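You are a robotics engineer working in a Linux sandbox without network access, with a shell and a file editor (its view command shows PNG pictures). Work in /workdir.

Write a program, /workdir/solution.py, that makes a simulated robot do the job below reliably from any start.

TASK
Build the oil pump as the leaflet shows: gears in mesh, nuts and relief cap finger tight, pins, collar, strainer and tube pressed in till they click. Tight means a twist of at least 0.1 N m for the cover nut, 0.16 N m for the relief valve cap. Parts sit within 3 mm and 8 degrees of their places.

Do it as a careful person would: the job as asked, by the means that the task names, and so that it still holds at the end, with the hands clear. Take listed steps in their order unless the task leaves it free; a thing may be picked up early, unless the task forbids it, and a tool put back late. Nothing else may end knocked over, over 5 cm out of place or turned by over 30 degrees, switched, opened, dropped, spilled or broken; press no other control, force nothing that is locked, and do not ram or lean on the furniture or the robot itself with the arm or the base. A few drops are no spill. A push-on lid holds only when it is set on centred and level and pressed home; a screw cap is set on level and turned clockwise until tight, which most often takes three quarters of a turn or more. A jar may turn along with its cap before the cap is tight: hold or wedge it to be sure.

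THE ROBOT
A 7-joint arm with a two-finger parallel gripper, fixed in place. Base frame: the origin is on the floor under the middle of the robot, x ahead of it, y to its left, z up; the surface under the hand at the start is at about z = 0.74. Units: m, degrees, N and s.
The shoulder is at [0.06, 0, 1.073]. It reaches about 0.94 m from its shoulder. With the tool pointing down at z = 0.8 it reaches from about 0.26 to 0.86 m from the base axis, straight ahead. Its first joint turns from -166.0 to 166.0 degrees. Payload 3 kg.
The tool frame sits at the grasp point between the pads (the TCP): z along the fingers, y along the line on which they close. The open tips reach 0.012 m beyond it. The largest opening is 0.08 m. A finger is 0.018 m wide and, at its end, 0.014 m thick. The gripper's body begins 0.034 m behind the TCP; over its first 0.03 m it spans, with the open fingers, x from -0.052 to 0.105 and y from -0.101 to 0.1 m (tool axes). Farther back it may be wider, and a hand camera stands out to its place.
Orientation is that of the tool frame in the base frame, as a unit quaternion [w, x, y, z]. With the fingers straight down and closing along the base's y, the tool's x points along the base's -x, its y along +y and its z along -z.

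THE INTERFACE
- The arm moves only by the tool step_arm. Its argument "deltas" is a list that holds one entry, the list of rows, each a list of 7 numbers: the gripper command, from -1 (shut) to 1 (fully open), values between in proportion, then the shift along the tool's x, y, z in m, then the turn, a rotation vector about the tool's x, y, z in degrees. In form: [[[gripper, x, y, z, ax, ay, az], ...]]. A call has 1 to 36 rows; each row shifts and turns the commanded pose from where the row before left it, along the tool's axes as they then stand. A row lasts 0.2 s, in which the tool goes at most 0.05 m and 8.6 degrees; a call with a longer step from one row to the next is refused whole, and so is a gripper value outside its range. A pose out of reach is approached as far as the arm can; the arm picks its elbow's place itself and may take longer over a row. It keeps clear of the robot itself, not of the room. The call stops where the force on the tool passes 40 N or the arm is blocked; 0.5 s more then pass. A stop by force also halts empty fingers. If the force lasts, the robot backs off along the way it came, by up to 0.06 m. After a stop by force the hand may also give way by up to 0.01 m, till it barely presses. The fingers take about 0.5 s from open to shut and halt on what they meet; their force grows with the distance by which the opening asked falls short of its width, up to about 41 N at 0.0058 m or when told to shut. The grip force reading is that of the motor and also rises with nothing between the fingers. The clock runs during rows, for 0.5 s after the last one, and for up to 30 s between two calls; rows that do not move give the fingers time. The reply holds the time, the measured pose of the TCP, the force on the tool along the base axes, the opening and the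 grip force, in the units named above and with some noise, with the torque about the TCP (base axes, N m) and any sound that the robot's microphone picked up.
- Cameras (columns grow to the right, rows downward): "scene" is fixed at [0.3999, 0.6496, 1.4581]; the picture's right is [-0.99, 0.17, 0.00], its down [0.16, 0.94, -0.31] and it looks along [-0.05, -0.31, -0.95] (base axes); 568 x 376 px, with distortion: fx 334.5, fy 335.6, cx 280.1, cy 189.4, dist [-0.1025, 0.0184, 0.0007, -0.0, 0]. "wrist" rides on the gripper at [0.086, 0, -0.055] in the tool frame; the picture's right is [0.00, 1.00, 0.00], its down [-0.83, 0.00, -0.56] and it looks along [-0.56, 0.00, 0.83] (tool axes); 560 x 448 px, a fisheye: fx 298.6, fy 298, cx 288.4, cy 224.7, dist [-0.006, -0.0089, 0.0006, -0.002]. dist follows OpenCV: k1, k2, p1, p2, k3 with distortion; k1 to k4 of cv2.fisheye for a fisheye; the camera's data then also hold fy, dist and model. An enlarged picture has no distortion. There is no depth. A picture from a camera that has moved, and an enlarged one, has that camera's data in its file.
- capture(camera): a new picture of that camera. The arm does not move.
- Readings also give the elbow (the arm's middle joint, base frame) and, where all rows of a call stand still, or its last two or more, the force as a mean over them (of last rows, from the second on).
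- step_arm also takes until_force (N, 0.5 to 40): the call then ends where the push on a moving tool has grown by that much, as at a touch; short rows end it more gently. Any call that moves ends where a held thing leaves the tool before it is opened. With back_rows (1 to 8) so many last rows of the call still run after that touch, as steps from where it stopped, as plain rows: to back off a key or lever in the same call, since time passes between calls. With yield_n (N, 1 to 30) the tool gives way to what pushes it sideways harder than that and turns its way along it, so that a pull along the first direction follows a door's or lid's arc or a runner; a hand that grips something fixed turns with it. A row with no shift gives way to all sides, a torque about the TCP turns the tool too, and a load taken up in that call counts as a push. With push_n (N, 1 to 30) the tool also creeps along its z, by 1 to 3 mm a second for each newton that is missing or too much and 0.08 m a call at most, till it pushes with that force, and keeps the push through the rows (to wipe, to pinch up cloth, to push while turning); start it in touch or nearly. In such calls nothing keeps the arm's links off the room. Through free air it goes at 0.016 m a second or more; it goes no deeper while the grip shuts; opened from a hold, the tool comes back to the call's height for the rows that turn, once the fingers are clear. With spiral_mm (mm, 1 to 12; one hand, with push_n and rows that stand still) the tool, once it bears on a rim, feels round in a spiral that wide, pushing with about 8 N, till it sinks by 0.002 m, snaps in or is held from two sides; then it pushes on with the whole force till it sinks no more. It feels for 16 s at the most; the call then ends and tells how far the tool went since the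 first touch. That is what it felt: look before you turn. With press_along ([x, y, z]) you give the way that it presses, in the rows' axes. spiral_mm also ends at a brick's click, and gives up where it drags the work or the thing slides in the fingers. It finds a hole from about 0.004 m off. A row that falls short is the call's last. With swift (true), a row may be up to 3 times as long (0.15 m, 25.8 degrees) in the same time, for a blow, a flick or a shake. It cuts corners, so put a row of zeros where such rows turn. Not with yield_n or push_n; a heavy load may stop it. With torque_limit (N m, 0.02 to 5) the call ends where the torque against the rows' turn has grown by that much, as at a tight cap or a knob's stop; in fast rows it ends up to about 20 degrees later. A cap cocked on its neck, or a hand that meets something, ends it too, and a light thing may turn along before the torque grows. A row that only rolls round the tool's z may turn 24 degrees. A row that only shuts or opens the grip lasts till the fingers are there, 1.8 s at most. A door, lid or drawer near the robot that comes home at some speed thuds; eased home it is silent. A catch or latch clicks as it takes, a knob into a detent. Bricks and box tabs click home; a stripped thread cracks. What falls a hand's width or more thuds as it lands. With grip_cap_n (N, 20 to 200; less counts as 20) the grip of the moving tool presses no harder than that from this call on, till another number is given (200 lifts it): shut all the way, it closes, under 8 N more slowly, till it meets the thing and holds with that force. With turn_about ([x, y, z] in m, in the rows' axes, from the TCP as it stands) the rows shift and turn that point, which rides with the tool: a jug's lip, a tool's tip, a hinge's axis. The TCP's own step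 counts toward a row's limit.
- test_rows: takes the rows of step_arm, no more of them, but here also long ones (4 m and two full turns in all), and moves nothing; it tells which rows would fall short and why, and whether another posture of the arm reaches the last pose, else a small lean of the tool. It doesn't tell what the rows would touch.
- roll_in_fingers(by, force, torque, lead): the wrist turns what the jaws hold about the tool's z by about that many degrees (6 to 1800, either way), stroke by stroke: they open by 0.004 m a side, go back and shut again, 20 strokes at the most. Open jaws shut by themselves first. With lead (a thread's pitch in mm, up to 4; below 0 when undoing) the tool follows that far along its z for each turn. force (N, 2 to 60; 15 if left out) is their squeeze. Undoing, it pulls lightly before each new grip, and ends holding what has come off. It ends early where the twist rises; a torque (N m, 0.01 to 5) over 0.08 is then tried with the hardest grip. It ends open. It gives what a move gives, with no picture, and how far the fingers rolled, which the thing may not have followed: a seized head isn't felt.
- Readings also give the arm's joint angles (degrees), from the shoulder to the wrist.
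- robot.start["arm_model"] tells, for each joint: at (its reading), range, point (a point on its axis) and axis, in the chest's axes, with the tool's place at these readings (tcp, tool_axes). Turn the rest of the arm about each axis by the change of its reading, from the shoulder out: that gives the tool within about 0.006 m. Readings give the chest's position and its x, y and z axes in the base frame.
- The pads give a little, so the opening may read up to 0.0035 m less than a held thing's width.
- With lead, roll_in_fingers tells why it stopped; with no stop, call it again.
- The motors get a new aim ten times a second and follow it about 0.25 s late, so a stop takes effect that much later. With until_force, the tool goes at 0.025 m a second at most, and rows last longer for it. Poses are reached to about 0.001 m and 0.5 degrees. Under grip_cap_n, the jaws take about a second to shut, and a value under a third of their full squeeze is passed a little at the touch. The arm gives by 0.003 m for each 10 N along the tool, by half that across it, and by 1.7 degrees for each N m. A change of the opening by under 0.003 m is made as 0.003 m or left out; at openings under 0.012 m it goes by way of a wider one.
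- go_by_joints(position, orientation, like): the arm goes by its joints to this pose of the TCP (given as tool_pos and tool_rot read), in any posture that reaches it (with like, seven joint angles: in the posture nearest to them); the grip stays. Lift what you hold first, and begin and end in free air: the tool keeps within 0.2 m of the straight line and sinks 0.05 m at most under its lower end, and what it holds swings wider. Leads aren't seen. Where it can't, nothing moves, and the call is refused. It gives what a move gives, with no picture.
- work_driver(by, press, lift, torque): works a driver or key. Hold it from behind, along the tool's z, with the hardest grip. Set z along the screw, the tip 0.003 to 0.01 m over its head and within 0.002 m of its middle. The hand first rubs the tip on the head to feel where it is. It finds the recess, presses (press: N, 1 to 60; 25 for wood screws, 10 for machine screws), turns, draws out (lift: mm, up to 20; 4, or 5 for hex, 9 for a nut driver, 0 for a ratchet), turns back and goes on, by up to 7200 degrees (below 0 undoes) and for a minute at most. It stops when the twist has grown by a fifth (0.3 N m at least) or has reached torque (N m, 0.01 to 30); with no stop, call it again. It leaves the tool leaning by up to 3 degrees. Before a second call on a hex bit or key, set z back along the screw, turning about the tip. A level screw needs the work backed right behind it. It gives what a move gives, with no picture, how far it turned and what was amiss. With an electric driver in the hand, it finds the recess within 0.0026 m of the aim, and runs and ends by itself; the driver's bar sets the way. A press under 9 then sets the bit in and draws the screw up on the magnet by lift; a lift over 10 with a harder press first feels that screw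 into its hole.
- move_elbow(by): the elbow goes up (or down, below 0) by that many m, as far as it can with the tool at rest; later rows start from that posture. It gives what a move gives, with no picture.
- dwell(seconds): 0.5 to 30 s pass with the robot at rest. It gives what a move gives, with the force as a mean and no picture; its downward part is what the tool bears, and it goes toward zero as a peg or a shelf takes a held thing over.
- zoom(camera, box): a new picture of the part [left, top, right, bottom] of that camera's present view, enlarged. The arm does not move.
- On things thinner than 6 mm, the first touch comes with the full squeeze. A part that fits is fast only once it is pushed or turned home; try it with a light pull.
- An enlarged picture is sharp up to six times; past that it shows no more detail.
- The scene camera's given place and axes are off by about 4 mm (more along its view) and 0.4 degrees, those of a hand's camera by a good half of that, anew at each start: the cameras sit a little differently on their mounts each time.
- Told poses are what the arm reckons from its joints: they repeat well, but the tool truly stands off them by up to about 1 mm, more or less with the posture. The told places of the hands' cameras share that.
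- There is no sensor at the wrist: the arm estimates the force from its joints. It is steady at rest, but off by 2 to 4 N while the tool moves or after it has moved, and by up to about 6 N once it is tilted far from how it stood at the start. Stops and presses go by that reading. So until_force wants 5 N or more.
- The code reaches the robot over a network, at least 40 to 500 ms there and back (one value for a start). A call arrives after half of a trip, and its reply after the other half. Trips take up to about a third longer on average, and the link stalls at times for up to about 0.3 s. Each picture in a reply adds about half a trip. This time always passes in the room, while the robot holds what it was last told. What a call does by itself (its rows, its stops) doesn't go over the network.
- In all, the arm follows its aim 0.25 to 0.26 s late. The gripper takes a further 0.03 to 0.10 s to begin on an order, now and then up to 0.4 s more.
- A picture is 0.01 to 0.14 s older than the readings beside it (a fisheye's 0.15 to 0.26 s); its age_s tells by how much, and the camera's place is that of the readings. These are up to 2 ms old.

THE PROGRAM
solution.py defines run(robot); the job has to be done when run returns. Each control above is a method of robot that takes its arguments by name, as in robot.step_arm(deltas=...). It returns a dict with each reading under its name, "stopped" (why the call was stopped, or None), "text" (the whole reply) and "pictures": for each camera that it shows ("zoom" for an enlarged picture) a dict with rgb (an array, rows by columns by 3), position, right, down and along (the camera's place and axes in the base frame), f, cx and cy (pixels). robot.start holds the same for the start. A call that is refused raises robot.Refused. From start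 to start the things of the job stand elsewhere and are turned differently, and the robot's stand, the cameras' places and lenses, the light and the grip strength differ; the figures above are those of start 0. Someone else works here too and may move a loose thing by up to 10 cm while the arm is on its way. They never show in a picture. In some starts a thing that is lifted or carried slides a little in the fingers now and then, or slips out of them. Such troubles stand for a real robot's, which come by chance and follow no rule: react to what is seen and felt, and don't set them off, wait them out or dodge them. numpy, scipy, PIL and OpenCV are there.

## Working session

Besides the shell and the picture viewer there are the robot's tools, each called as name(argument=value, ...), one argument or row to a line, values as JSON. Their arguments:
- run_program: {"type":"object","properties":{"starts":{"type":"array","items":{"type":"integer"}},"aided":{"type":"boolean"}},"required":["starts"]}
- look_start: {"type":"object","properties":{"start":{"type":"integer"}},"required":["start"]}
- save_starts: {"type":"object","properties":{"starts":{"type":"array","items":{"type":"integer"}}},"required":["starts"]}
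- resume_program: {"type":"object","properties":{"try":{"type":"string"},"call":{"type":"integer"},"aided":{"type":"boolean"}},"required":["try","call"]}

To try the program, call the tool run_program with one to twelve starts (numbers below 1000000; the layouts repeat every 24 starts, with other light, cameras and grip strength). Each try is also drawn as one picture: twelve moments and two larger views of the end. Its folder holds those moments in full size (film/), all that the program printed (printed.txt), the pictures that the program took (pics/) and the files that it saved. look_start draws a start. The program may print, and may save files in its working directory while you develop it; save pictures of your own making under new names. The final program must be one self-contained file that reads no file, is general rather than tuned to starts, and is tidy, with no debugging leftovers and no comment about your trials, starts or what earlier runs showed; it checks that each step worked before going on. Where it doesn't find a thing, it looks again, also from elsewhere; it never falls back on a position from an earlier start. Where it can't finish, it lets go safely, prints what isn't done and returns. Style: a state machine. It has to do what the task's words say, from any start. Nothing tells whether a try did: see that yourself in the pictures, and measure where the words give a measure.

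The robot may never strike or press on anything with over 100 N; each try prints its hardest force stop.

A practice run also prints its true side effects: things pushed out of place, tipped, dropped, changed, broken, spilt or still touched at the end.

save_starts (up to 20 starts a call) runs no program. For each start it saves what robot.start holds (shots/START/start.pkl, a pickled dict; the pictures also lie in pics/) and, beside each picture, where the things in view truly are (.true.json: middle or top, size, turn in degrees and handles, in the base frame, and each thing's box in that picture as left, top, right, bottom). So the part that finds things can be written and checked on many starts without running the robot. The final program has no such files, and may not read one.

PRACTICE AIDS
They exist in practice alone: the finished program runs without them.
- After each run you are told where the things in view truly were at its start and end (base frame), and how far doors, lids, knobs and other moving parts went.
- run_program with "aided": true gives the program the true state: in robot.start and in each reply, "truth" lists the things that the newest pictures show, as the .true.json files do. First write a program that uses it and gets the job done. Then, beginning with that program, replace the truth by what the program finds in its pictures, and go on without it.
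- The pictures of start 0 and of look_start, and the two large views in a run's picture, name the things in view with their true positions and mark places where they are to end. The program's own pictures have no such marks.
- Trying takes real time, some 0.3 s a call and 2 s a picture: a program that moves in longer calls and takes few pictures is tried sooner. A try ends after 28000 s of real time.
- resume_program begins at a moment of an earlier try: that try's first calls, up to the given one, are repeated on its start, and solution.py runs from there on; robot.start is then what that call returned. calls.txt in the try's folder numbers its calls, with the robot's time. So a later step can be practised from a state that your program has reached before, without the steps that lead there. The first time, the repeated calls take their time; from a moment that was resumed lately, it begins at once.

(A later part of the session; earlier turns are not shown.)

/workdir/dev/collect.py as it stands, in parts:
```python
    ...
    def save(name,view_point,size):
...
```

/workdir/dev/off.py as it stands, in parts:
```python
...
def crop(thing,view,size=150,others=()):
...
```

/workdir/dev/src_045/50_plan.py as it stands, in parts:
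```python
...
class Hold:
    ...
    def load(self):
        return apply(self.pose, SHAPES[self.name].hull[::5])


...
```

run_program(
  starts=[500,501,502,503,504,505,506,507],
)

```text
start 500: the program ran to its end; ended at 1762 s after 841 calls; force stops 1, the hardest at 40 N; side effects: none; picture: runs/045_start500/film.png
truly, at the start (base frame, m): oil pump body middle [0.172, 0.495, 0.774], turned -81.0 degrees; idler gear middle [-0.229, 0.625, 0.752], turned -161.0 degrees; drive gear middle [-0.103, 0.344, 0.785], turned 62.0 degrees; pump cover middle [0.391, 0.358, 0.753], turned -29.0 degrees; relief plunger middle [0.002, 0.731, 0.751], turned 11.0 degrees; relief spring middle [0.251, 0.629, 0.755], turned 75.0 degrees; drive sprocket middle [0.405, 0.492, 0.756], turned -136.0 degrees; idler spindle middle [-0.234, 0.42, 0.747], turned -30.0 degrees; dowel pin middle [0.032, 0.412, 0.746], turned -82.0 degrees; dowel pin middle [0.205, 0.317, 0.746], turned -1.0 degrees; cover nut middle [0.068, 0.714, 0.746], turned -45.0 degrees; cover nut middle [0.373, 0.733, 0.746], turned -103.0 degrees; cover nut middle [0.416, 0.701, 0.746], turned 109.0 degrees; cover nut middle [0.262, 0.358, 0.746], turned -2.0 degrees; relief valve cap middle [0.156, 0.35, 0.752], turned -148.0 degrees; retaining collar middle [0.55, 0.352, 0.746], turned -31.0 degrees
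truly, at the end (base frame, m): oil pump body middle [0.172, 0.494, 0.774], turned -81.0 degrees; drive gear middle [0.169, 0.514, 0.793], turned 129.0 degrees; pump cover middle [0.172, 0.494, 0.797], turned -81.0 degrees; drive sprocket middle [0.169, 0.514, 0.819], turned -51.0 degrees; dowel pin middle [0.18, 0.44, 0.785], turned -160.0 degrees; cover nut middle [0.134, 0.541, 0.8], turned -20.0 degrees; cover nut middle [0.15, 0.438, 0.8], turned -67.0 degrees; cover nut middle [0.193, 0.55, 0.8], turned 66.0 degrees; cover nut middle [0.209, 0.447, 0.8], turned -54.0 degrees; relief valve cap middle [0.235, 0.529, 0.8], turned 136.0 degrees; retaining collar middle [0.169, 0.514, 0.834], turned 28.0 degrees; pickup strainer middle [0.106, 0.484, 0.81], turned -37.0 degrees; outlet tube middle [0.242, 0.48, 0.798], turned -155.0 degrees; pump kit board middle [-0.067, 0.532, 0.75], turned 1.0 degrees; leaflet middle [0.121, 0.867, 0.873], turned -4.0 degrees; pump kit board middle [0.441, 0.535, 0.752], turned -3.0 degrees
The pump is built.

start 501: the program ran to its end; ended at 1725 s after 765 calls; force stops 0; side effects: none; picture: runs/045_start501/film.png
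truly, at the start (base frame, m): oil pump body middle [0.467, 0.408, 0.774], turned -45.0 degrees; idler gear middle [0.253, 0.725, 0.759], turned 57.0 degrees; drive gear middle [0.481, 0.716, 0.785], turned -125.0 degrees; pump cover middle [0.551, 0.211, 0.753], turned 135.0 degrees; relief plunger middle [0.447, 0.601, 0.751], turned 42.0 degrees; relief spring middle [0.29, 0.486, 0.763], turned 49.0 degrees; drive sprocket middle [0.748, 0.098, 0.748], turned -69.0 degrees; idler spindle middle [0.566, 0.653, 0.747], turned 77.0 degrees; dowel pin middle [0.192, 0.524, 0.754], turned 62.0 degrees; dowel pin middle [0.231, 0.469, 0.754], turned 66.0 degrees; cover nut middle [0.307, 0.406, 0.746], turned -117.0 degrees; cover nut middle [0.846, 0.132, 0.746], turned -157.0 degrees; cover nut middle [0.541, 0.512, 0.746], turned -37.0 degrees; cover nut middle [0.754, 0.275, 0.754], turned -44.0 degrees; relief valve cap middle [0.267, 0.554, 0.76], turned -107.0 degrees; retaining collar middle [0.44, 0.195, 0.746], turned -126.0 degrees
truly, at the end (base frame, m): oil pump body middle [0.467, 0.408, 0.774], turned -45.0 degrees; drive gear middle [0.452, 0.421, 0.793], turned -135.0 degrees; pump cover middle [0.466, 0.407, 0.797], turned -45.0 degrees; drive sprocket middle [0.453, 0.421, 0.819], turned -44.0 degrees; dowel pin middle [0.428, 0.446, 0.785], turned -15.0 degrees; dowel pin middle [0.505, 0.368, 0.785], turned -167.0 degrees; cover nut middle [0.408, 0.423, 0.8], turned -136.0 degrees; cover nut middle [0.482, 0.349, 0.8], turned -76.0 degrees; cover nut middle [0.524, 0.391, 0.8], turned -50.0 degrees; cover nut middle [0.451, 0.465, 0.8], turned -3.0 degrees; relief valve cap middle [0.497, 0.473, 0.8], turned 129.0 degrees; retaining collar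 middle [0.452, 0.421, 0.834], turned -93.0 degrees; pickup strainer middle [0.42, 0.36, 0.81], turned -60.0 degrees; outlet tube middle [0.532, 0.437, 0.798], turned -171.0 degrees; pump kit board middle [0.239, 0.589, 0.75], turned -37.0 degrees; pump kit board middle [0.718, 0.315, 0.752], turned -55.0 degrees
GRASP: the pin slipped out of the fingers
The pump is built.

start 502: the program ran to its end; ended at 2170 s after 1061 calls; force stops 1, the hardest at 40 N; side effects: none; picture: runs/045_start502/film.png
truly, at the start (base frame, m): oil pump body middle [0.326, 0.361, 0.774], turned -134.0 degrees; idler gear middle [0.298, 0.776, 0.752], turned 63.0 degrees; drive gear middle [0.025, 0.702, 0.785], turned -129.0 degrees; pump cover middle [0.468, 0.113, 0.753], turned 64.0 degrees; relief plunger middle [0.204, 0.587, 0.759], turned -137.0 degrees; relief spring middle [0.259, 0.242, 0.755], turned 83.0 degrees; drive sprocket middle [0.543, 0.034, 0.748], turned 124.0 degrees; idler spindle middle [0.144, 0.378, 0.747], turned -165.0 degrees; dowel pin middle [0.209, 0.74, 0.746], turned -1.0 degrees; dowel pin middle [0.469, 0.439, 0.746], turned -164.0 degrees; cover nut middle [0.625, 0.333, 0.754], turned 41.0 degrees; cover nut middle [0.681, 0.064, 0.746], turned -21.0 degrees; cover nut middle [0.71, 0.148, 0.746], turned 168.0 degrees; cover nut middle [0.528, 0.254, 0.754], turned -99.0 degrees; relief valve cap middle [0.112, 0.33, 0.752], turned 51.0 degrees; retaining collar middle [0.402, 0.182, 0.746], turned -99.0 degrees
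truly, at the end (base frame, m): oil pump body middle [0.326, 0.361, 0.774], turned -134.0 degrees; drive gear middle [0.339, 0.376, 0.793], turned -178.0 degrees; pump cover middle [0.326, 0.362, 0.797], turned -134.0 degrees; drive sprocket middle [0.339, 0.376, 0.819], turned -177.0 degrees; dowel pin middle [0.364, 0.401, 0.785], turned 107.0 degrees; dowel pin middle [0.287, 0.322, 0.785], turned 122.0 degrees; cover nut middle [0.268, 0.345, 0.8], turned 45.0 degrees; cover nut middle [0.383, 0.378, 0.8], turned -31.0 degrees; cover nut middle [0.34, 0.42, 0.8], turned 165.0 degrees; cover nut middle [0.311, 0.303, 0.8], turned -79.0 degrees; relief valve cap middle [0.392, 0.333, 0.8], turned -96.0 degrees; retaining collar middle [0.339, 0.376, 0.834], turned -121.0 degrees; pickup strainer middle [0.278, 0.407, 0.81], turned 60.0 degrees; outlet tube middle [0.357, 0.296, 0.798], turned 174.0 degrees; pump kit board middle [0.178, 0.534, 0.75], turned -43.0 degrees; leaflet middle [0.633, 0.551, 0.873], turned -47.0 degrees
INSERT: the spindle met something over its seat
The pump is built.

start 503: the program ran to its end; ended at 1980 s after 837 calls; force stops 0; side effects: none; picture: runs/045_start503/film.png
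truly, at the start (base frame, m): oil pump body middle [0.452, 0.518, 0.774], turned -162.0 degrees; idler gear middle [0.107, 0.51, 0.752], turned 13.0 degrees; drive gear middle [0.331, 0.774, 0.764], turned -40.0 degrees; pump cover middle [0.455, 0.264, 0.753], turned 136.0 degrees; relief plunger middle [0.434, 0.702, 0.751], turned 168.0 degrees; relief spring middle [-0.004, 0.678, 0.747], turned 71.0 degrees; drive sprocket middle [0.708, 0.396, 0.748], turned 171.0 degrees; idler spindle middle [0.359, 0.384, 0.747], turned -9.0 degrees; dowel pin middle [0.328, 0.431, 0.746], turned -115.0 degrees; dowel pin middle [0.21, 0.573, 0.754], turned 16.0 degrees; cover nut middle [0.528, 0.137, 0.746], turned -121.0 degrees; cover nut middle [0.41, 0.198, 0.746], turned -168.0 degrees; cover nut middle [0.681, 0.26, 0.754], turned 73.0 degrees; cover nut middle [0.319, 0.346, 0.746], turned -44.0 degrees; relief valve cap middle [0.245, 0.465, 0.752], turned 161.0 degrees; retaining collar middle [0.815, 0.396, 0.746], turned -93.0 degrees
truly, at the end (base frame, m): oil pump body middle [0.452, 0.517, 0.774], turned -162.0 degrees; drive gear middle [0.471, 0.525, 0.793], turned -127.0 degrees; pump cover middle [0.452, 0.519, 0.797], turned -162.0 degrees; drive sprocket middle [0.471, 0.525, 0.819], turned -127.0 degrees; dowel pin middle [0.399, 0.502, 0.785], turned -85.0 degrees; dowel pin middle [0.504, 0.536, 0.785], turned 166.0 degrees; cover nut middle [0.393, 0.531, 0.8], turned -140.0 degrees; cover nut middle [0.492, 0.563, 0.8], turned -104.0 degrees; cover nut middle [0.51, 0.506, 0.8], turned 89.0 degrees; cover nut middle [0.411, 0.474, 0.8], turned -61.0 degrees; relief valve cap middle [0.496, 0.461, 0.8], turned -3.0 degrees; retaining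 collar middle [0.471, 0.525, 0.834], turned -133.0 degrees; pickup strainer middle [0.431, 0.581, 0.81], turned -146.0 degrees; outlet tube middle [0.449, 0.446, 0.798], turned -12.0 degrees; leaflet middle [0.678, 0.677, 0.873], turned -53.0 degrees; pump kit board middle [0.179, 0.676, 0.75], turned -41.0 degrees
SET_DOWN: the arm did not get there (the held thing left the tool; the commanded pose is now the measured one)
GRASP: the strainer slipped out of the fingers
The pump is built.

start 504: the program ran to its end; ended at 1867 s after 837 calls; force stops 2, the hardest at 40 N; side effects: none; picture: runs/045_start504/film.png
truly, at the start (base frame, m): oil pump body middle [0.386, 0.471, 0.774], turned -45.0 degrees; idler gear middle [0.028, 0.671, 0.757], turned -136.0 degrees; drive gear middle [0.273, 0.76, 0.785], turned 156.0 degrees; pump cover middle [0.482, 0.196, 0.753], turned 143.0 degrees; relief plunger middle [0.164, 0.705, 0.759], turned 20.0 degrees; relief spring middle [0.304, 0.382, 0.755], turned 8.0 degrees; drive sprocket middle [0.619, 0.301, 0.756], turned 72.0 degrees; idler spindle middle [0.315, 0.574, 0.751], turned -9.0 degrees; dowel pin middle [0.114, 0.796, 0.746], turned -63.0 degrees; dowel pin middle [0.131, 0.466, 0.746], turned 73.0 degrees; cover nut middle [0.439, 0.308, 0.746], turned 9.0 degrees; cover nut middle [0.773, 0.283, 0.746], turned -158.0 degrees; cover nut middle [0.706, 0.164, 0.746], turned 23.0 degrees; cover nut middle [0.324, 0.276, 0.746], turned -93.0 degrees; relief valve cap middle [0.398, 0.652, 0.752], turned 114.0 degrees; retaining collar middle [0.583, 0.214, 0.746], turned -13.0 degrees
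truly, at the end (base frame, m): oil pump body middle [0.386, 0.471, 0.774], turned -45.0 degrees; pump cover middle [0.385, 0.47, 0.797], turned -45.0 degrees; drive sprocket middle [0.371, 0.485, 0.819], turned -1.0 degrees; dowel pin middle [0.346, 0.509, 0.787], turned -171.0 degrees; dowel pin middle [0.424, 0.431, 0.785], turned 60.0 degrees; cover nut middle [0.443, 0.455, 0.8], turned -15.0 degrees; cover nut middle [0.37, 0.528, 0.8], turned -140.0 degrees; cover nut middle [0.401, 0.412, 0.8], turned 75.0 degrees; cover nut middle [0.327, 0.486, 0.8], turned -120.0 degrees; relief valve cap middle [0.416, 0.536, 0.8], turned -6.0 degrees; retaining collar middle [0.371, 0.484, 0.834], turned 48.0 degrees; pickup strainer middle [0.338, 0.424, 0.81], turned 106.0 degrees; outlet tube middle [0.451, 0.501, 0.798], turned -151.0 degrees; pump kit board middle [0.194, 0.647, 0.75], turned -45.0 degrees; pump kit board middle [0.615, 0.318, 0.752], turned -45.0 degrees; leaflet middle [0.527, 0.755, 0.873], turned -39.0 degrees
GRASP: the cover slipped out of the fingers
GRASP: the sprocket slipped out of the fingers
ALIGN: the arm did not get there (the held thing left the tool; the commanded pose is now the measured one)
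The pump is built.

start 505: the program ran to its end; ended at 1836 s after 809 calls; force stops 0; side effects: none; picture: runs/045_start505/film.png
truly, at the start (base frame, m): oil pump body middle [0.412, 0.535, 0.774], turned 131.0 degrees; idler gear middle [0.092, 0.525, 0.752], turned -40.0 degrees; drive gear middle [0.289, 0.815, 0.785], turned -156.0 degrees; pump cover middle [0.532, 0.187, 0.753], turned -48.0 degrees; relief plunger middle [0.243, 0.368, 0.751], turned 15.0 degrees; relief spring middle [0.038, 0.739, 0.755], turned 97.0 degrees; drive sprocket middle [0.578, 0.286, 0.756], turned -166.0 degrees; idler spindle middle [0.204, 0.592, 0.755], turned 102.0 degrees; dowel pin middle [0.211, 0.688, 0.754], turned -177.0 degrees; dowel pin middle [0.115, 0.815, 0.746], turned 14.0 degrees; cover nut middle [0.518, 0.594, 0.746], turned -48.0 degrees; cover nut middle [0.307, 0.425, 0.746], turned 68.0 degrees; cover nut middle [0.425, 0.216, 0.746], turned 156.0 degrees; cover nut middle [0.57, 0.442, 0.754], turned 163.0 degrees; relief valve cap middle [0.03, 0.644, 0.757], turned -28.0 degrees; retaining collar middle [0.53, 0.423, 0.754], turned -161.0 degrees
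truly, at the end (base frame, m): oil pump body middle [0.412, 0.535, 0.774], turned 131.0 degrees; drive gear middle [0.425, 0.52, 0.793], turned 167.0 degrees; pump cover middle [0.412, 0.535, 0.797], turned 131.0 degrees; drive sprocket middle [0.425, 0.521, 0.819], turned -103.0 degrees; dowel pin middle [0.377, 0.577, 0.785], turned 145.0 degrees; dowel pin middle [0.448, 0.493, 0.785], turned -160.0 degrees; cover nut middle [0.356, 0.555, 0.8], turned -83.0 degrees; cover nut middle [0.469, 0.515, 0.8], turned 68.0 degrees; cover nut middle [0.401, 0.594, 0.8], turned -111.0 degrees; cover nut middle [0.424, 0.476, 0.8], turned 159.0 degrees; relief valve cap middle [0.377, 0.472, 0.8], turned -26.0 degrees; retaining collar middle [0.425, 0.52, 0.834], turned 165.0 degrees; pickup strainer middle [0.463, 0.578, 0.81], turned 101.0 degrees; outlet tube middle [0.345, 0.51, 0.798], turned -34.0 degrees; leaflet middle [0.643, 0.71, 0.873], turned -49.0 degrees; pump kit board middle [0.194, 0.647, 0.75], turned -45.0 degrees
The pump is built.

start 506: the program ran to its end; ended at 1998 s after 858 calls; force stops 0; side effects: none; picture: runs/045_start506/film.png
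truly, at the start (base frame, m): oil pump body middle [0.525, 0.478, 0.774], turned -65.0 degrees; idler gear middle [0.356, 0.564, 0.76], turned 19.0 degrees; drive gear middle [0.451, 0.698, 0.759], turned 103.0 degrees; pump cover middle [0.616, 0.132, 0.753], turned -81.0 degrees; relief plunger middle [0.414, 0.749, 0.751], turned -165.0 degrees; relief spring middle [0.452, 0.245, 0.755], turned 82.0 degrees; drive sprocket middle [0.852, 0.343, 0.748], turned -152.0 degrees; idler spindle middle [0.257, 0.419, 0.747], turned 73.0 degrees; dowel pin middle [0.18, 0.493, 0.746], turned -14.0 degrees; dowel pin middle [0.156, 0.567, 0.746], turned 145.0 degrees; cover nut middle [0.785, 0.263, 0.754], turned 115.0 degrees; cover nut middle [0.377, 0.421, 0.746], turned 82.0 degrees; cover nut middle [0.51, 0.249, 0.746], turned -128.0 degrees; cover nut middle [0.75, 0.09, 0.746], turned 138.0 degrees; relief valve cap middle [0.095, 0.638, 0.752], turned 171.0 degrees; retaining collar middle [0.607, 0.354, 0.751], turned 9.0 degrees
truly, at the end (base frame, m): oil pump body middle [0.525, 0.478, 0.774], turned -65.0 degrees; drive gear middle [0.516, 0.495, 0.793], turned 2.0 degrees; pump cover middle [0.524, 0.477, 0.797], turned -65.0 degrees; drive sprocket middle [0.516, 0.495, 0.819], turned -178.0 degrees; dowel pin middle [0.547, 0.428, 0.785], turned -144.0 degrees; dowel pin middle [0.5, 0.527, 0.785], turned -158.0 degrees; cover nut middle [0.529, 0.537, 0.8], turned 143.0 degrees; cover nut middle [0.573, 0.443, 0.8], turned 24.0 degrees; cover nut middle [0.475, 0.511, 0.8], turned -65.0 degrees; cover nut middle [0.519, 0.417, 0.8], turned -168.0 degrees; relief valve cap middle [0.575, 0.529, 0.8], turned -26.0 degrees; retaining collar middle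 [0.516, 0.495, 0.834], turned -6.0 degrees; pickup strainer middle [0.464, 0.449, 0.81], turned -105.0 degrees; outlet tube middle [0.596, 0.484, 0.798], turned -93.0 degrees; pump kit board middle [0.301, 0.612, 0.75], turned -45.0 degrees; leaflet middle [0.741, 0.642, 0.873], turned -47.0 degrees
GRASP: the pin slipped out of the fingers
GRASP: the spindle slipped out of the fingers
The pump is built.

start 507: the program ran to its end; ended at 1783 s after 843 calls; force stops 1, the hardest at 40 N; side effects: none; picture: runs/045_start507/film.png
truly, at the start (base frame, m): oil pump body middle [0.389, 0.438, 0.774], turned 44.0 degrees; idler gear middle [0.049, 0.716, 0.752], turned 111.0 degrees; drive gear middle [0.418, 0.69, 0.785], turned 101.0 degrees; pump cover middle [0.455, 0.228, 0.753], turned 3.0 degrees; relief plunger middle [0.16, 0.466, 0.751], turned 52.0 degrees; relief spring middle [0.328, 0.716, 0.755], turned -170.0 degrees; drive sprocket middle [0.801, 0.422, 0.748], turned 118.0 degrees; idler spindle middle [0.309, 0.537, 0.747], turned -63.0 degrees; dowel pin middle [0.269, 0.488, 0.746], turned 164.0 degrees; dowel pin middle [0.036, 0.607, 0.746], turned -154.0 degrees; cover nut middle [0.592, 0.286, 0.754], turned 33.0 degrees; cover nut middle [0.618, 0.376, 0.754], turned 31.0 degrees; cover nut middle [0.71, 0.532, 0.746], turned 124.0 degrees; cover nut middle [0.679, 0.322, 0.754], turned 148.0 degrees; relief valve cap middle [0.094, 0.531, 0.752], turned 95.0 degrees; retaining collar middle [0.548, 0.106, 0.746], turned -172.0 degrees
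truly, at the end (base frame, m): oil pump body middle [0.389, 0.438, 0.774], turned 43.0 degrees; drive gear middle [0.376, 0.424, 0.793], turned 143.0 degrees; pump cover middle [0.39, 0.437, 0.797], turned 43.0 degrees; drive sprocket middle [0.376, 0.424, 0.819], turned 143.0 degrees; dowel pin middle [0.43, 0.475, 0.785], turned 56.0 degrees; cover nut middle [0.373, 0.38, 0.8], turned 45.0 degrees; cover nut middle [0.407, 0.495, 0.8], turned 39.0 degrees; cover nut middle [0.448, 0.451, 0.8], turned -168.0 degrees; cover nut middle [0.331, 0.423, 0.8], turned 114.0 degrees; relief valve cap middle [0.325, 0.469, 0.8], turned 8.0 degrees; retaining collar middle [0.376, 0.424, 0.834], turned -92.0 degrees; pickup strainer middle [0.435, 0.389, 0.81], turned -177.0 degrees; outlet tube middle [0.361, 0.504, 0.798], turned -46.0 degrees; pump kit board middle [0.615, 0.318, 0.752], turned -45.0 degrees; pump kit board middle [0.194, 0.647, 0.75], turned -45.0 degrees; leaflet middle [0.569, 0.787, 0.873], turned -39.0 degrees
ALIGN: the arm did not get there (the held thing left the tool; the commanded pose is now the measured one)
The pump is built.
```

```bash
cd /workdir; ls runs/045_start504 runs/045_start504/film; sed -n 60,235p runs/045_start504/calls.txt | awk '{printf "%s:%s:%s  ",$1,$2,$4} END{print ""}'; ls runs/045_start504/pics | head -100 | tr '\n' ' '
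```

```text
runs/045_start504:
calls.txt
film
film.png
pics
printed.txt
solution.py

runs/045_start504/film:
00_0s.png
01_48s.png
02_85s.png
03_167s.png
04_237s.png
05_328s.png
06_453s.png
07_711s.png
08_1109s.png
09_1357s.png
10_1643s.png
11_1867s.png
60:85.1:go_by_joints  61:86.3:dwell  62:86.5:zoom  63:88.4:go_by_joints  64:89.6:dwell  65:89.8:zoom  66:123.2:go_by_joints  67:124.4:dwell  68:124.6:zoom  69:126.5:step_arm  70:128.1:step_arm  71:130.0:step_arm  72:131.1:step_arm  73:132.3:step_arm  74:133.8:step_arm  75:135.1:step_arm  76:136.1:step_arm  77:139.0:go_by_joints  78:140.3:dwell  79:140.5:zoom  80:143.2:go_by_joints  81:144.4:dwell  82:144.7:zoom  83:148.9:go_by_joints  84:150.2:dwell  85:150.4:zoom  86:152.1:step_arm  87:153.6:step_arm  88:155.5:step_arm  89:156.7:step_arm  90:157.8:step_arm  91:159.0:dwell  92:159.2:zoom  93:160.6:step_arm  94:161.7:go_by_joints  95:164.2:go_by_joints  96:166.6:go_by_joints  97:167.7:go_by_joints  98:168.6:step_arm  99:169.8:dwell  100:170.0:zoom  101:171.4:step_arm  102:172.6:step_arm  103:174.5:step_arm  104:175.6:step_arm  105:177.1:step_arm  106:178.1:step_arm  107:180.3:go_by_joints  108:181.5:dwell  109:181.7:zoom  110:183.2:step_arm  111:184.8:step_arm  112:186.7:step_arm  113:187.8:step_arm  114:188.9:step_arm  115:190.1:dwell  116:190.3:zoom  117:191.6:step_arm  118:193.9:go_by_joints  119:195.1:dwell  120:195.3:zoom  121:197.8:step_arm  122:199.0:dwell  123:199.2:zoom  124:200.5:step_arm  125:201.9:step_arm  126:203.5:step_arm  127:212.7:step_arm  128:214.0:step_arm  129:215.2:step_arm  130:216.7:step_arm  131:217.9:dwell  132:218.1:zoom  133:219.9:step_arm  134:223.1:go_by_joints  135:224.3:dwell  136:224.5:zoom  137:227.2:step_arm  138:228.7:step_arm  139:230.6:step_arm  140:231.8:step_arm  141:232.9:step_arm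  142:234.1:dwell  143:234.3:zoom  144:235.7:step_arm  145:236.8:go_by_joints  146:240.0:go_by_joints  147:243.2:go_by_joints  148:244.3:go_by_joints  149:245.2:step_arm  150:246.4:dwell  151:246.6:zoom  152:247.9:step_arm  153:249.1:step_arm  154:251.4:step_arm  155:252.5:step_arm  156:254.1:step_arm  157:255.1:step_arm  158:258.9:go_by_joints  159:260.1:dwell  160:260.3:zoom  161:261.6:step_arm  162:263.1:step_arm  163:265.1:step_arm  164:266.2:step_arm  165:267.3:step_arm  166:268.6:dwell  167:268.8:zoom  168:270.1:step_arm  169:272.9:go_by_joints  170:274.1:dwell  171:274.4:zoom  172:276.8:step_arm  173:278.0:dwell  174:278.2:zoom  175:279.5:step_arm  176:280.9:step_arm  177:283.1:step_arm  178:290.1:step_arm  179:291.2:step_arm  180:292.2:step_arm  181:293.7:step_arm  182:295.2:step_arm  183:296.5:dwell  184:296.7:zoom  185:297.9:step_arm  186:300.1:go_by_joints  187:301.3:dwell  188:301.6:zoom  189:305.2:go_by_joints  190:306.4:dwell  191:306.6:zoom  192:309.9:go_by_joints  193:311.1:dwell  194:311.3:zoom  195:313.4:step_arm  196:314.9:step_arm  197:316.9:step_arm  198:318.0:step_arm  199:319.1:step_arm  200:320.4:dwell  201:320.6:zoom  202:322.2:step_arm  203:324.8:go_by_joints  204:327.3:go_by_joints  205:328.2:step_arm  206:329.4:dwell  207:329.7:zoom  208:331.0:step_arm  209:332.2:step_arm  210:334.2:step_arm  211:335.3:step_arm  212:336.8:step_arm  213:337.8:step_arm  214:341.0:go_by_joints  215:342.2:dwell  216:342.4:zoom  217:343.7:step_arm  218:345.3:step_arm  219:347.2:step_arm  220:348.4:step_arm  221:349.5:step_arm  222:350.7:dwell  223:350.9:zoom  224:352.3:step_arm  225:354.3:go_by_joints  226:355.6:go_by_joints  227:356.8:dwell  228:357.1:zoom  229:359.5:step_arm  230:360.7:dwell  231:361.0:zoom  232:362.3:step_arm  233:363.7:step_arm  234:366.5:step_arm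  235:367.6:step_arm  
000_scene.json 000_scene.png 000_wrist.json 000_wrist.png 004_zoom.json 004_zoom.png 008_zoom.json 008_zoom.png 011_zoom.json 011_zoom.png 015_zoom.json 015_zoom.png 019_zoom.json 019_zoom.png 023_zoom.json 023_zoom.png 026_zoom.json 026_zoom.png 030_zoom.json 030_zoom.png 035_zoom.json 035_zoom.png 038_zoom.json 038_zoom.png 042_zoom.json 042_zoom.png 045_zoom.json 045_zoom.png 049_zoom.json 049_zoom.png 052_zoom.json 052_zoom.png 056_zoom.json 056_zoom.png 060_zoom.json 060_zoom.png 063_zoom.json 063_zoom.png 067_zoom.json 067_zoom.png 070_zoom.json 070_zoom.png 074_zoom.json 074_zoom.png 077_zoom.json 077_zoom.png 081_zoom.json 081_zoom.png 094_zoom.json 094_zoom.png 097_zoom.json 097_zoom.png 101_zoom.json 101_zoom.png 109_zoom.json 109_zoom.png 118_zoom.json 118_zoom.png 128_zoom.json 128_zoom.png 136_zoom.json 136_zoom.png 140_zoom.json 140_zoom.png 144_zoom.json 144_zoom.png 154_zoom.json 154_zoom.png 159_zoom.json 159_zoom.png 166_zoom.json 166_zoom.png 176_zoom.json 176_zoom.png 186_zoom.json 186_zoom.png 194_zoom.json 194_zoom.png 198_zoom.json 198_zoom.png 201_zoom.json 201_zoom.png 213_zoom.json 213_zoom.png 217_zoom.json 217_zoom.png 220_zoom.json 220_zoom.png 224_zoom.json 224_zoom.png 231_zoom.json 231_zoom.png 238_zoom.json 238_zoom.png 247_zoom.json 247_zoom.png 255_zoom.json 255_zoom.png 260_zoom.json 260_zoom.png 
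```

View /workdir/runs/045_start504/film.png

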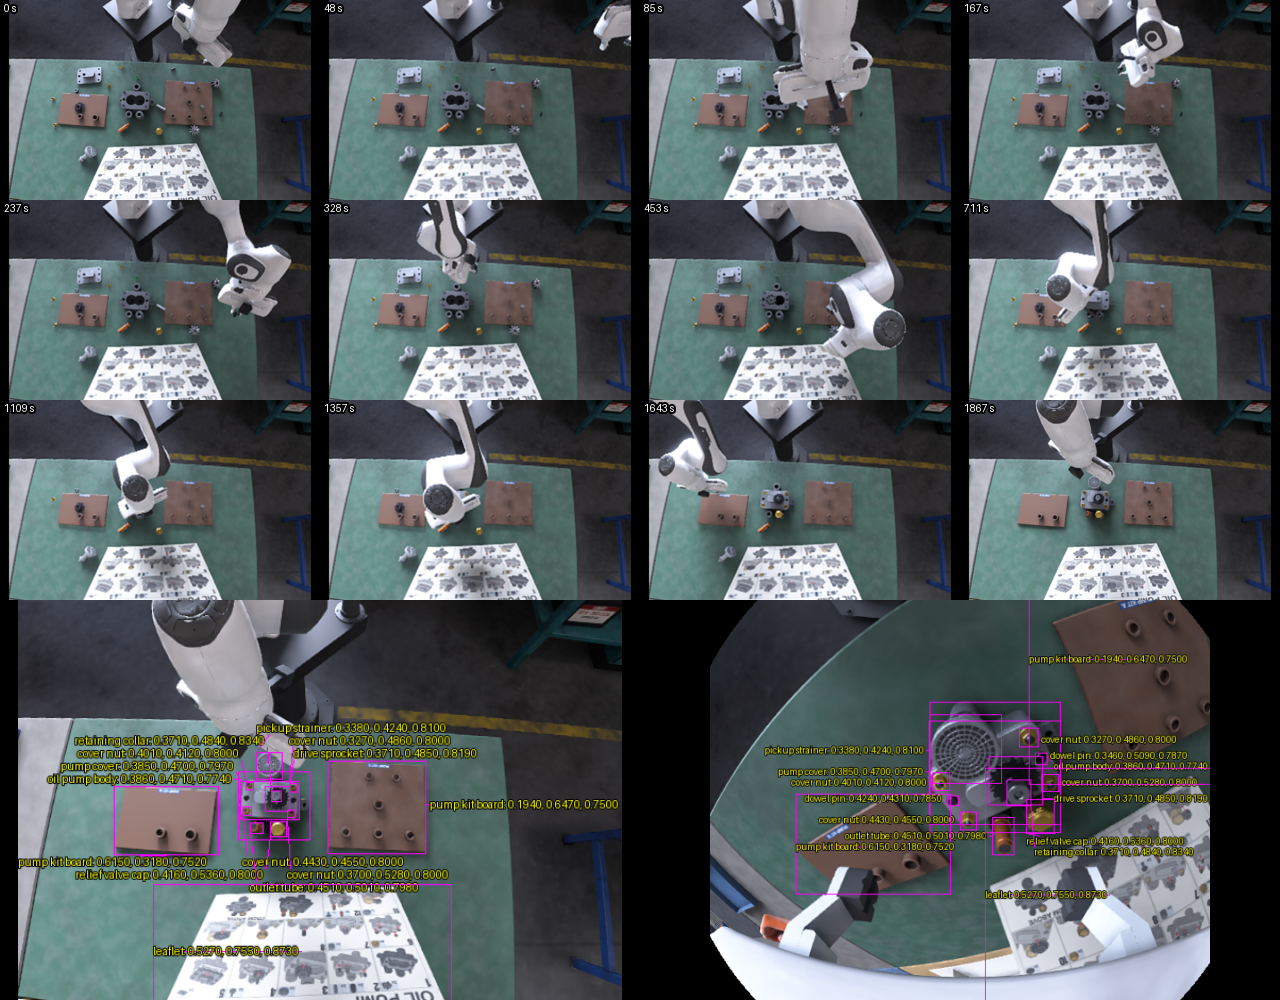

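```bash
cd /workdir; cp solution.py /tmp/solution_045.py; cat > solution.py <<'EOF'
def run(robot):
    print(robot.start['text'][:900])
    r = robot.step_arm(deltas=[[[-0.4, 0, 0, 0, 0, 0, 0]]])
    r = robot.step_arm(deltas=[[[-0.4, 0, 0, -0.03, 0, 0, 0]] * 4])
    r = robot.capture(camera='wrist')
    print([t for t in r['truth'] if 'dowel' in t['name']])
EOF
```

```text
(no output)
```

resume_program(
  try="045_start504",
  call=178,
  aided=true,
)

```text
start 504: the program ran to its end; ended at 289 s after 3 calls; force stops 0; side effects: none; picture: runs/046_start504/film.png
truly, at the start (base frame, m): oil pump body middle [0.386, 0.471, 0.774], turned -45.0 degrees; idler gear middle [0.028, 0.671, 0.757], turned -136.0 degrees; drive gear middle [0.273, 0.76, 0.785], turned 156.0 degrees; pump cover middle [0.482, 0.196, 0.753], turned 143.0 degrees; relief plunger middle [0.164, 0.705, 0.759], turned 20.0 degrees; relief spring middle [0.304, 0.382, 0.755], turned 8.0 degrees; drive sprocket middle [0.619, 0.301, 0.756], turned 72.0 degrees; idler spindle middle [0.315, 0.574, 0.751], turned -9.0 degrees; dowel pin middle [0.114, 0.796, 0.746], turned -63.0 degrees; dowel pin middle [0.131, 0.466, 0.746], turned 73.0 degrees; cover nut middle [0.439, 0.308, 0.746], turned 9.0 degrees; cover nut middle [0.773, 0.283, 0.746], turned -158.0 degrees; cover nut middle [0.706, 0.164, 0.746], turned 23.0 degrees; cover nut middle [0.324, 0.276, 0.746], turned -93.0 degrees; relief valve cap middle [0.398, 0.652, 0.752], turned 114.0 degrees; retaining collar middle [0.583, 0.214, 0.746], turned -13.0 degrees
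truly, at the end (base frame, m): oil pump body middle [0.386, 0.471, 0.774], turned -45.0 degrees; idler gear middle [0.028, 0.671, 0.757], turned -136.0 degrees; drive gear middle [0.273, 0.76, 0.785], turned 156.0 degrees; pump cover middle [0.482, 0.196, 0.753], turned 143.0 degrees; relief plunger middle [0.164, 0.705, 0.759], turned 20.0 degrees; relief spring middle [0.304, 0.382, 0.755], turned 8.0 degrees; drive sprocket middle [0.619, 0.301, 0.756], turned 72.0 degrees; idler spindle middle [0.315, 0.574, 0.751], turned -9.0 degrees; dowel pin middle [0.346, 0.509, 0.785], turned -176.0 degrees; dowel pin middle [0.425, 0.431, 0.785], turned 60.0 degrees; cover nut middle [0.439, 0.308, 0.746], turned 9.0 degrees; cover nut middle [0.773, 0.283, 0.746], turned -158.0 degrees; cover nut middle [0.706, 0.164, 0.746], turned 23.0 degrees; cover nut middle [0.324, 0.276, 0.746], turned -93.0 degrees; relief valve cap middle [0.398, 0.652, 0.752], turned 114.0 degrees; retaining collar middle [0.583, 0.214, 0.746], turned -13.0 degrees
time_s: 286.1
tool_pos: [0.3462, 0.5096, 0.7985]
tool_rot: [-0.001, 0.709, -0.705, 0.011]
ft_force: [0.8, 1.5, 2.2]
mean force: [-0.59, -0.52, 10.68]
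ft_torque: [-0.1, 0.14, -0.06]
opening: 0.0106
grip_force: 41.4
joint angles: [59.1, 31.6, 1.7, 118.8, -4.4, 29.9, -26.0]
elbow: [0.179, 0.203, 1.2989]
joints allow a turn about the tool's z of: [180.0, -220.0]
the tool went since the first touch: [0.0, 0.0, -0.0064]
chest position: [0.0, -0.0, 1.073]
chest axes: [[1.0, 0.0, 0.0], [0.0, 1.0, 0.0], [0.0, 0.0, 1.0]]
heard: snap
stopped in row 8: it sank and bears again, or is held from two sides; the commanded pose is now the measured one
[{'name': 'dowel pin', 'centre': [0.346, 0.509, 0.785], 'size': [0.012, 0.012, 0.022], 'yaw': -176.0, 'tilt': 179, 'foot_top_z': [0.774, 0.796]}, {'name': 'dowel pin', 'centre': [0.425, 0.431, 0.785], 'size': [0.012, 0.012, 0.022], 'yaw': 60.0, 'tilt': 4, 'foot_top_z': [0.774, 0.797]}]
```

```bash
cd /workdir; cp /tmp/solution_045.py solution.py; md5sum solution.py; cat runs/046*/printed.txt
```

```text
a771dffdda11d9c1b716b185f00aa180  solution.py
time_s: 286.1
tool_pos: [0.3462, 0.5096, 0.7985]
tool_rot: [-0.001, 0.709, -0.705, 0.011]
ft_force: [0.8, 1.5, 2.2]
mean force: [-0.59, -0.52, 10.68]
ft_torque: [-0.1, 0.14, -0.06]
opening: 0.0106
grip_force: 41.4
joint angles: [59.1, 31.6, 1.7, 118.8, -4.4, 29.9, -26.0]
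elbow: [0.179, 0.203, 1.2989]
joints allow a turn about the tool's z of: [180.0, -220.0]
the tool went since the first touch: [0.0, 0.0, -0.0064]
chest position: [0.0, -0.0, 1.073]
chest axes: [[1.0, 0.0, 0.0], [0.0, 1.0, 0.0], [0.0, 0.0, 1.0]]
heard: snap
stopped in row 8: it sank and bears again, or is held from two sides; the commanded pose is now the measured one
[{'name': 'dowel pin', 'centre': [0.346, 0.509, 0.785], 'size': [0.012, 0.012, 0.022], 'yaw': -176.0, 'tilt': 179, 'foot_top_z': [0.774, 0.796]}, {'name': 'dowel pin', 'centre': [0.425, 0.431, 0.785], 'size': [0.012, 0.012, 0.022], 'yaw': 60.0, 'tilt': 4, 'foot_top_z': [0.774, 0.797]}]
```

```bash
cd /workdir; sed -n 236,470p runs/045_start504/calls.txt | awk '{printf "%s:%s:%s ",$1,$2,substr($4,1,4)} END{print ""}'; ls runs/045_start504/pics/*.png | wc -l; cat dev/zooms.py; cat runs/045_start504/pics/260_zoom.json | head -30
```

```text
236:369.2:step 237:370.1:step 238:371.2:step 239:372.6:step 240:374.4:step 241:375.5:step 242:376.6:step 243:377.8:step 244:378.8:step 245:379.7:step 246:381.0:step 247:382.2:dwel 248:382.5:zoom 249:384.1:step 250:386.7:go_b 251:387.9:dwel 252:388.2:zoom 253:390.1:step 254:391.6:step 255:393.9:step 256:395.6:step 257:396.7:step 258:397.9:dwel 259:398.1:zoom 260:399.6:step 261:401.0:go_b 262:401.9:step 263:403.1:dwel 264:403.4:zoom 265:404.9:step 266:406.0:step 267:408.0:step 268:409.1:step 269:410.7:step 270:411.6:step 271:413.0:go_b 272:414.3:dwel 273:414.5:zoom 274:416.4:step 275:417.9:step 276:419.8:step 277:421.4:step 278:422.5:step 279:423.8:dwel 280:424.1:zoom 281:425.5:step 282:428.4:go_b 283:429.7:dwel 284:429.9:zoom 285:432.3:step 286:433.5:dwel 287:433.8:zoom 288:435.2:step 289:436.6:step 290:440.5:step 291:441.4:step 292:442.6:step 293:444.1:step 294:445.4:dwel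 295:445.6:zoom 296:447.3:step 297:450.3:go_b 298:451.5:dwel 299:451.8:zoom 300:453.4:step 301:454.7:step 302:458.0:step 303:459.1:step 304:460.3:step 305:461.5:dwel 306:461.8:zoom 307:463.1:step 308:466.0:go_b 309:467.2:dwel 310:467.4:zoom 311:469.1:step 312:470.3:dwel 313:470.6:zoom 314:472.0:step 315:473.3:step 316:477.5:step 317:478.8:step 318:480.3:step 319:481.5:dwel 320:481.7:zoom 321:483.4:step 322:486.0:go_b 323:487.3:dwel 324:487.5:zoom 325:489.7:step 326:491.6:step 327:493.6:step 328:494.7:step 329:496.0:step 330:497.2:dwel 331:497.5:zoom 332:498.9:dwel 333:500.0:step 334:501.3:step 335:502.9:go_b 336:504.2:dwel 337:504.4:zoom 338:507.1:go_b 339:508.3:dwel 340:508.5:zoom 341:514.0:go_b 342:515.3:dwel 343:515.5:zoom 344:517.0:step 345:518.7:step 346:520.6:step 347:522.2:step 348:523.4:step 349:524.6:dwel 350:524.9:zoom 351:526.3:step 352:530.6:go_b 353:531.8:dwel 354:532.0:zoom 355:533.7:step 356:534.9:dwel 357:535.1:zoom 358:536.5:step 359:537.8:step 360:544.0:step 361:549.8:step 362:550.7:step 363:551.7:step 364:552.6:step 365:554.1:step 366:555.3:dwel 367:555.6:zoom 368:557.2:step 369:558.8:go_b 370:560.0:dwel 371:560.2:zoom 372:562.0:step 373:563.5:step 374:565.5:step 375:566.6:step 376:567.8:step 377:569.0:dwel 378:569.2:zoom 379:570.6:step 380:572.1:go_b 381:573.3:dwel 382:573.5:zoom 383:575.2:step 384:576.4:dwel 385:576.7:zoom 386:578.0:step 387:579.3:step 388:581.7:step 389:582.8:step 390:583.7:step 391:584.7:step 392:644.0:roll 393:710.6:roll 394:730.0:roll 395:741.3:roll 396:742.8:step 397:744.1:dwel 398:744.3:zoom 399:745.8:step 400:747.9:go_b 401:749.1:dwel 402:749.4:zoom 403:751.1:step 404:752.8:step 405:754.7:step 406:755.9:step 407:757.0:step 408:758.2:dwel 409:758.5:zoom 410:759.8:step 411:761.6:go_b 412:762.9:dwel 413:763.1:zoom 414:764.8:step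 415:766.0:dwel 416:766.2:zoom 417:767.5:step 418:768.9:step 419:771.2:step 420:772.3:step 421:773.3:step 422:833.2:roll 423:900.2:roll 424:921.5:roll 425:932.8:roll 426:934.3:step 427:935.5:dwel 428:935.7:zoom 429:937.2:step 430:939.9:go_b 431:941.1:dwel 432:941.3:zoom 433:942.6:step 434:944.1:step 435:946.0:step 436:947.2:step 437:948.3:step 438:949.5:dwel 439:949.7:zoom 440:951.1:step 441:954.2:go_b 442:955.4:dwel 443:955.6:zoom 444:958.0:step 445:959.3:dwel 446:959.5:zoom 447:960.8:step 448:962.2:step 449:964.5:step 450:966.0:step 451:966.9:step 452:1035.9:roll 453:1109.1:roll 454:1120.8:roll 455:1122.3:step 456:1123.5:dwel 457:1123.8:zoom 458:1125.3:step 459:1127.9:go_b 460:1129.2:dwel 461:1129.4:zoom 462:1131.4:step 463:1133.0:step 464:1134.9:step 465:1136.1:step 466:1137.2:step 467:1138.4:dwel 468:1138.6:zoom 469:1140.0:step 470:1142.0:go_b 
150
# usage: zooms.py RUN_startN from to cols scale  -> /tmp/a.png, the zooms of these calls, numbered
import sys,glob
from PIL import Image,ImageDraw
run,a,b,cols,scale=sys.argv[1],int(sys.argv[2]),int(sys.argv[3]),int(sys.argv[4]),float(sys.argv[5])
calls=[l.split() for l in open(f'/workdir/runs/{run}/calls.txt')]
z=[(int(l[0]),l[1]) for l in calls if l[3]=='zoom']
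fs=sorted(glob.glob(f'/workdir/runs/{run}/pics/*_zoom.png'),key=lambda f:int(f.split('/')[-1].split('_')[0]))
assert len(z)==len(fs),(len(z),len(fs))
sel=[(n,t,f) for (n,t),f in zip(z,fs) if a<=n<=b]
w=int(560*scale);im=Image.new('RGB',(w*cols,w*((len(sel)+cols-1)//cols)))
for k,(n,t,f) in enumerate(sel):
    i=Image.open(f).convert('RGB').resize((w,w),Image.LANCZOS);ImageDraw.Draw(i).text((3,3),f'{n} t{t}',fill=(255,255,0));im.paste(i,(w*(k%cols),w*(k//cols)))
im.save(sys.argv[6] if len(sys.argv)>6 else '/tmp/a.png');print(len(sel))
{"position": [0.4843, 0.4566, 0.9495], "right": [-0.0009, -0.9999, -0.0123], "down": [-0.8334, -0.006, 0.5526], "along": [-0.5527, 0.0108, -0.8334], "f": 503.6, "cx": 327.6, "cy": 334.8, "age_s": 0.202}
```

```bash
cd /workdir; python dev/zooms.py 045_start504 350 386 3 0.8 /tmp/a.png
```

```text
8
```

View /tmp/a.png

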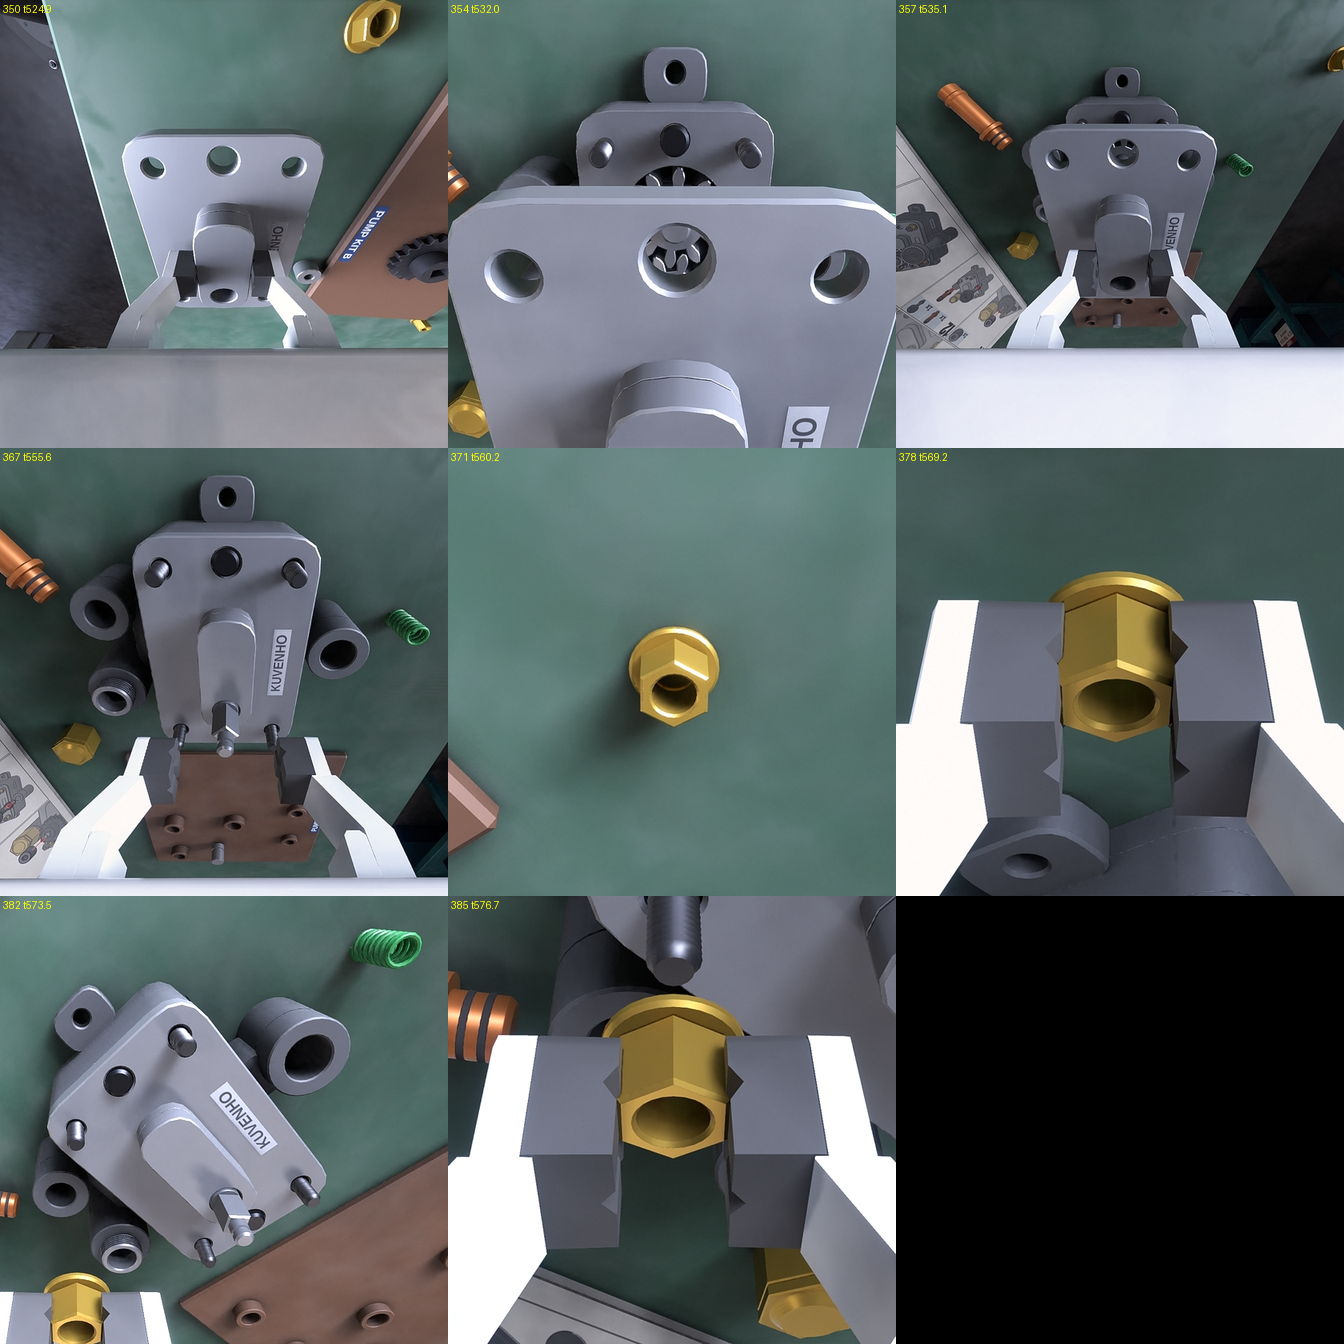

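```bash
cd /workdir; cat > /tmp/crop.py <<'EOF'
import glob,json,numpy as np
from PIL import Image,ImageDraw
run='045_start504'
calls=[l.split() for l in open(f'/workdir/runs/{run}/calls.txt')]
z=[(int(l[0]),l[1]) for l in calls if l[3]=='zoom']
fs=sorted(glob.glob(f'/workdir/runs/{run}/pics/*_zoom.png'),key=lambda f:int(f.split('/')[-1].split('_')[0]))
P=np.array([.3462,.5093,.796]);ims=[]
for (n,t),f in zip(z,fs):
    if n<360: continue
    j=json.load(open(f[:-3]+'json'));d=P-j['position'];zz=d@j['along']
    if zz<=0 or zz>.3: continue
    u,v=j['f']*(d@j['right'])/zz+j['cx'],j['f']*(d@j['down'])/zz+j['cy'];im=Image.open(f).convert('RGB');r=j['f']*.016/zz
    if not(r*.5<u<im.width-r*.5 and r*.5<v<im.height-r*.5): continue
    c=im.crop((int(u-r),int(v-r),int(u+r),int(v+r))).resize((200,200),Image.LANCZOS);ImageDraw.Draw(c).text((3,3),f'{n} t{t}',fill=(255,255,0));ims.append(c)
o=Image.new('RGB',(1400,200*((len(ims)+6)//7)))
for k,c in enumerate(ims): o.paste(c,(200*(k%7),200*(k//7)))
o.save('/tmp/a.png');print(len(ims))
EOF
python /tmp/crop.py
```

```text
23
```

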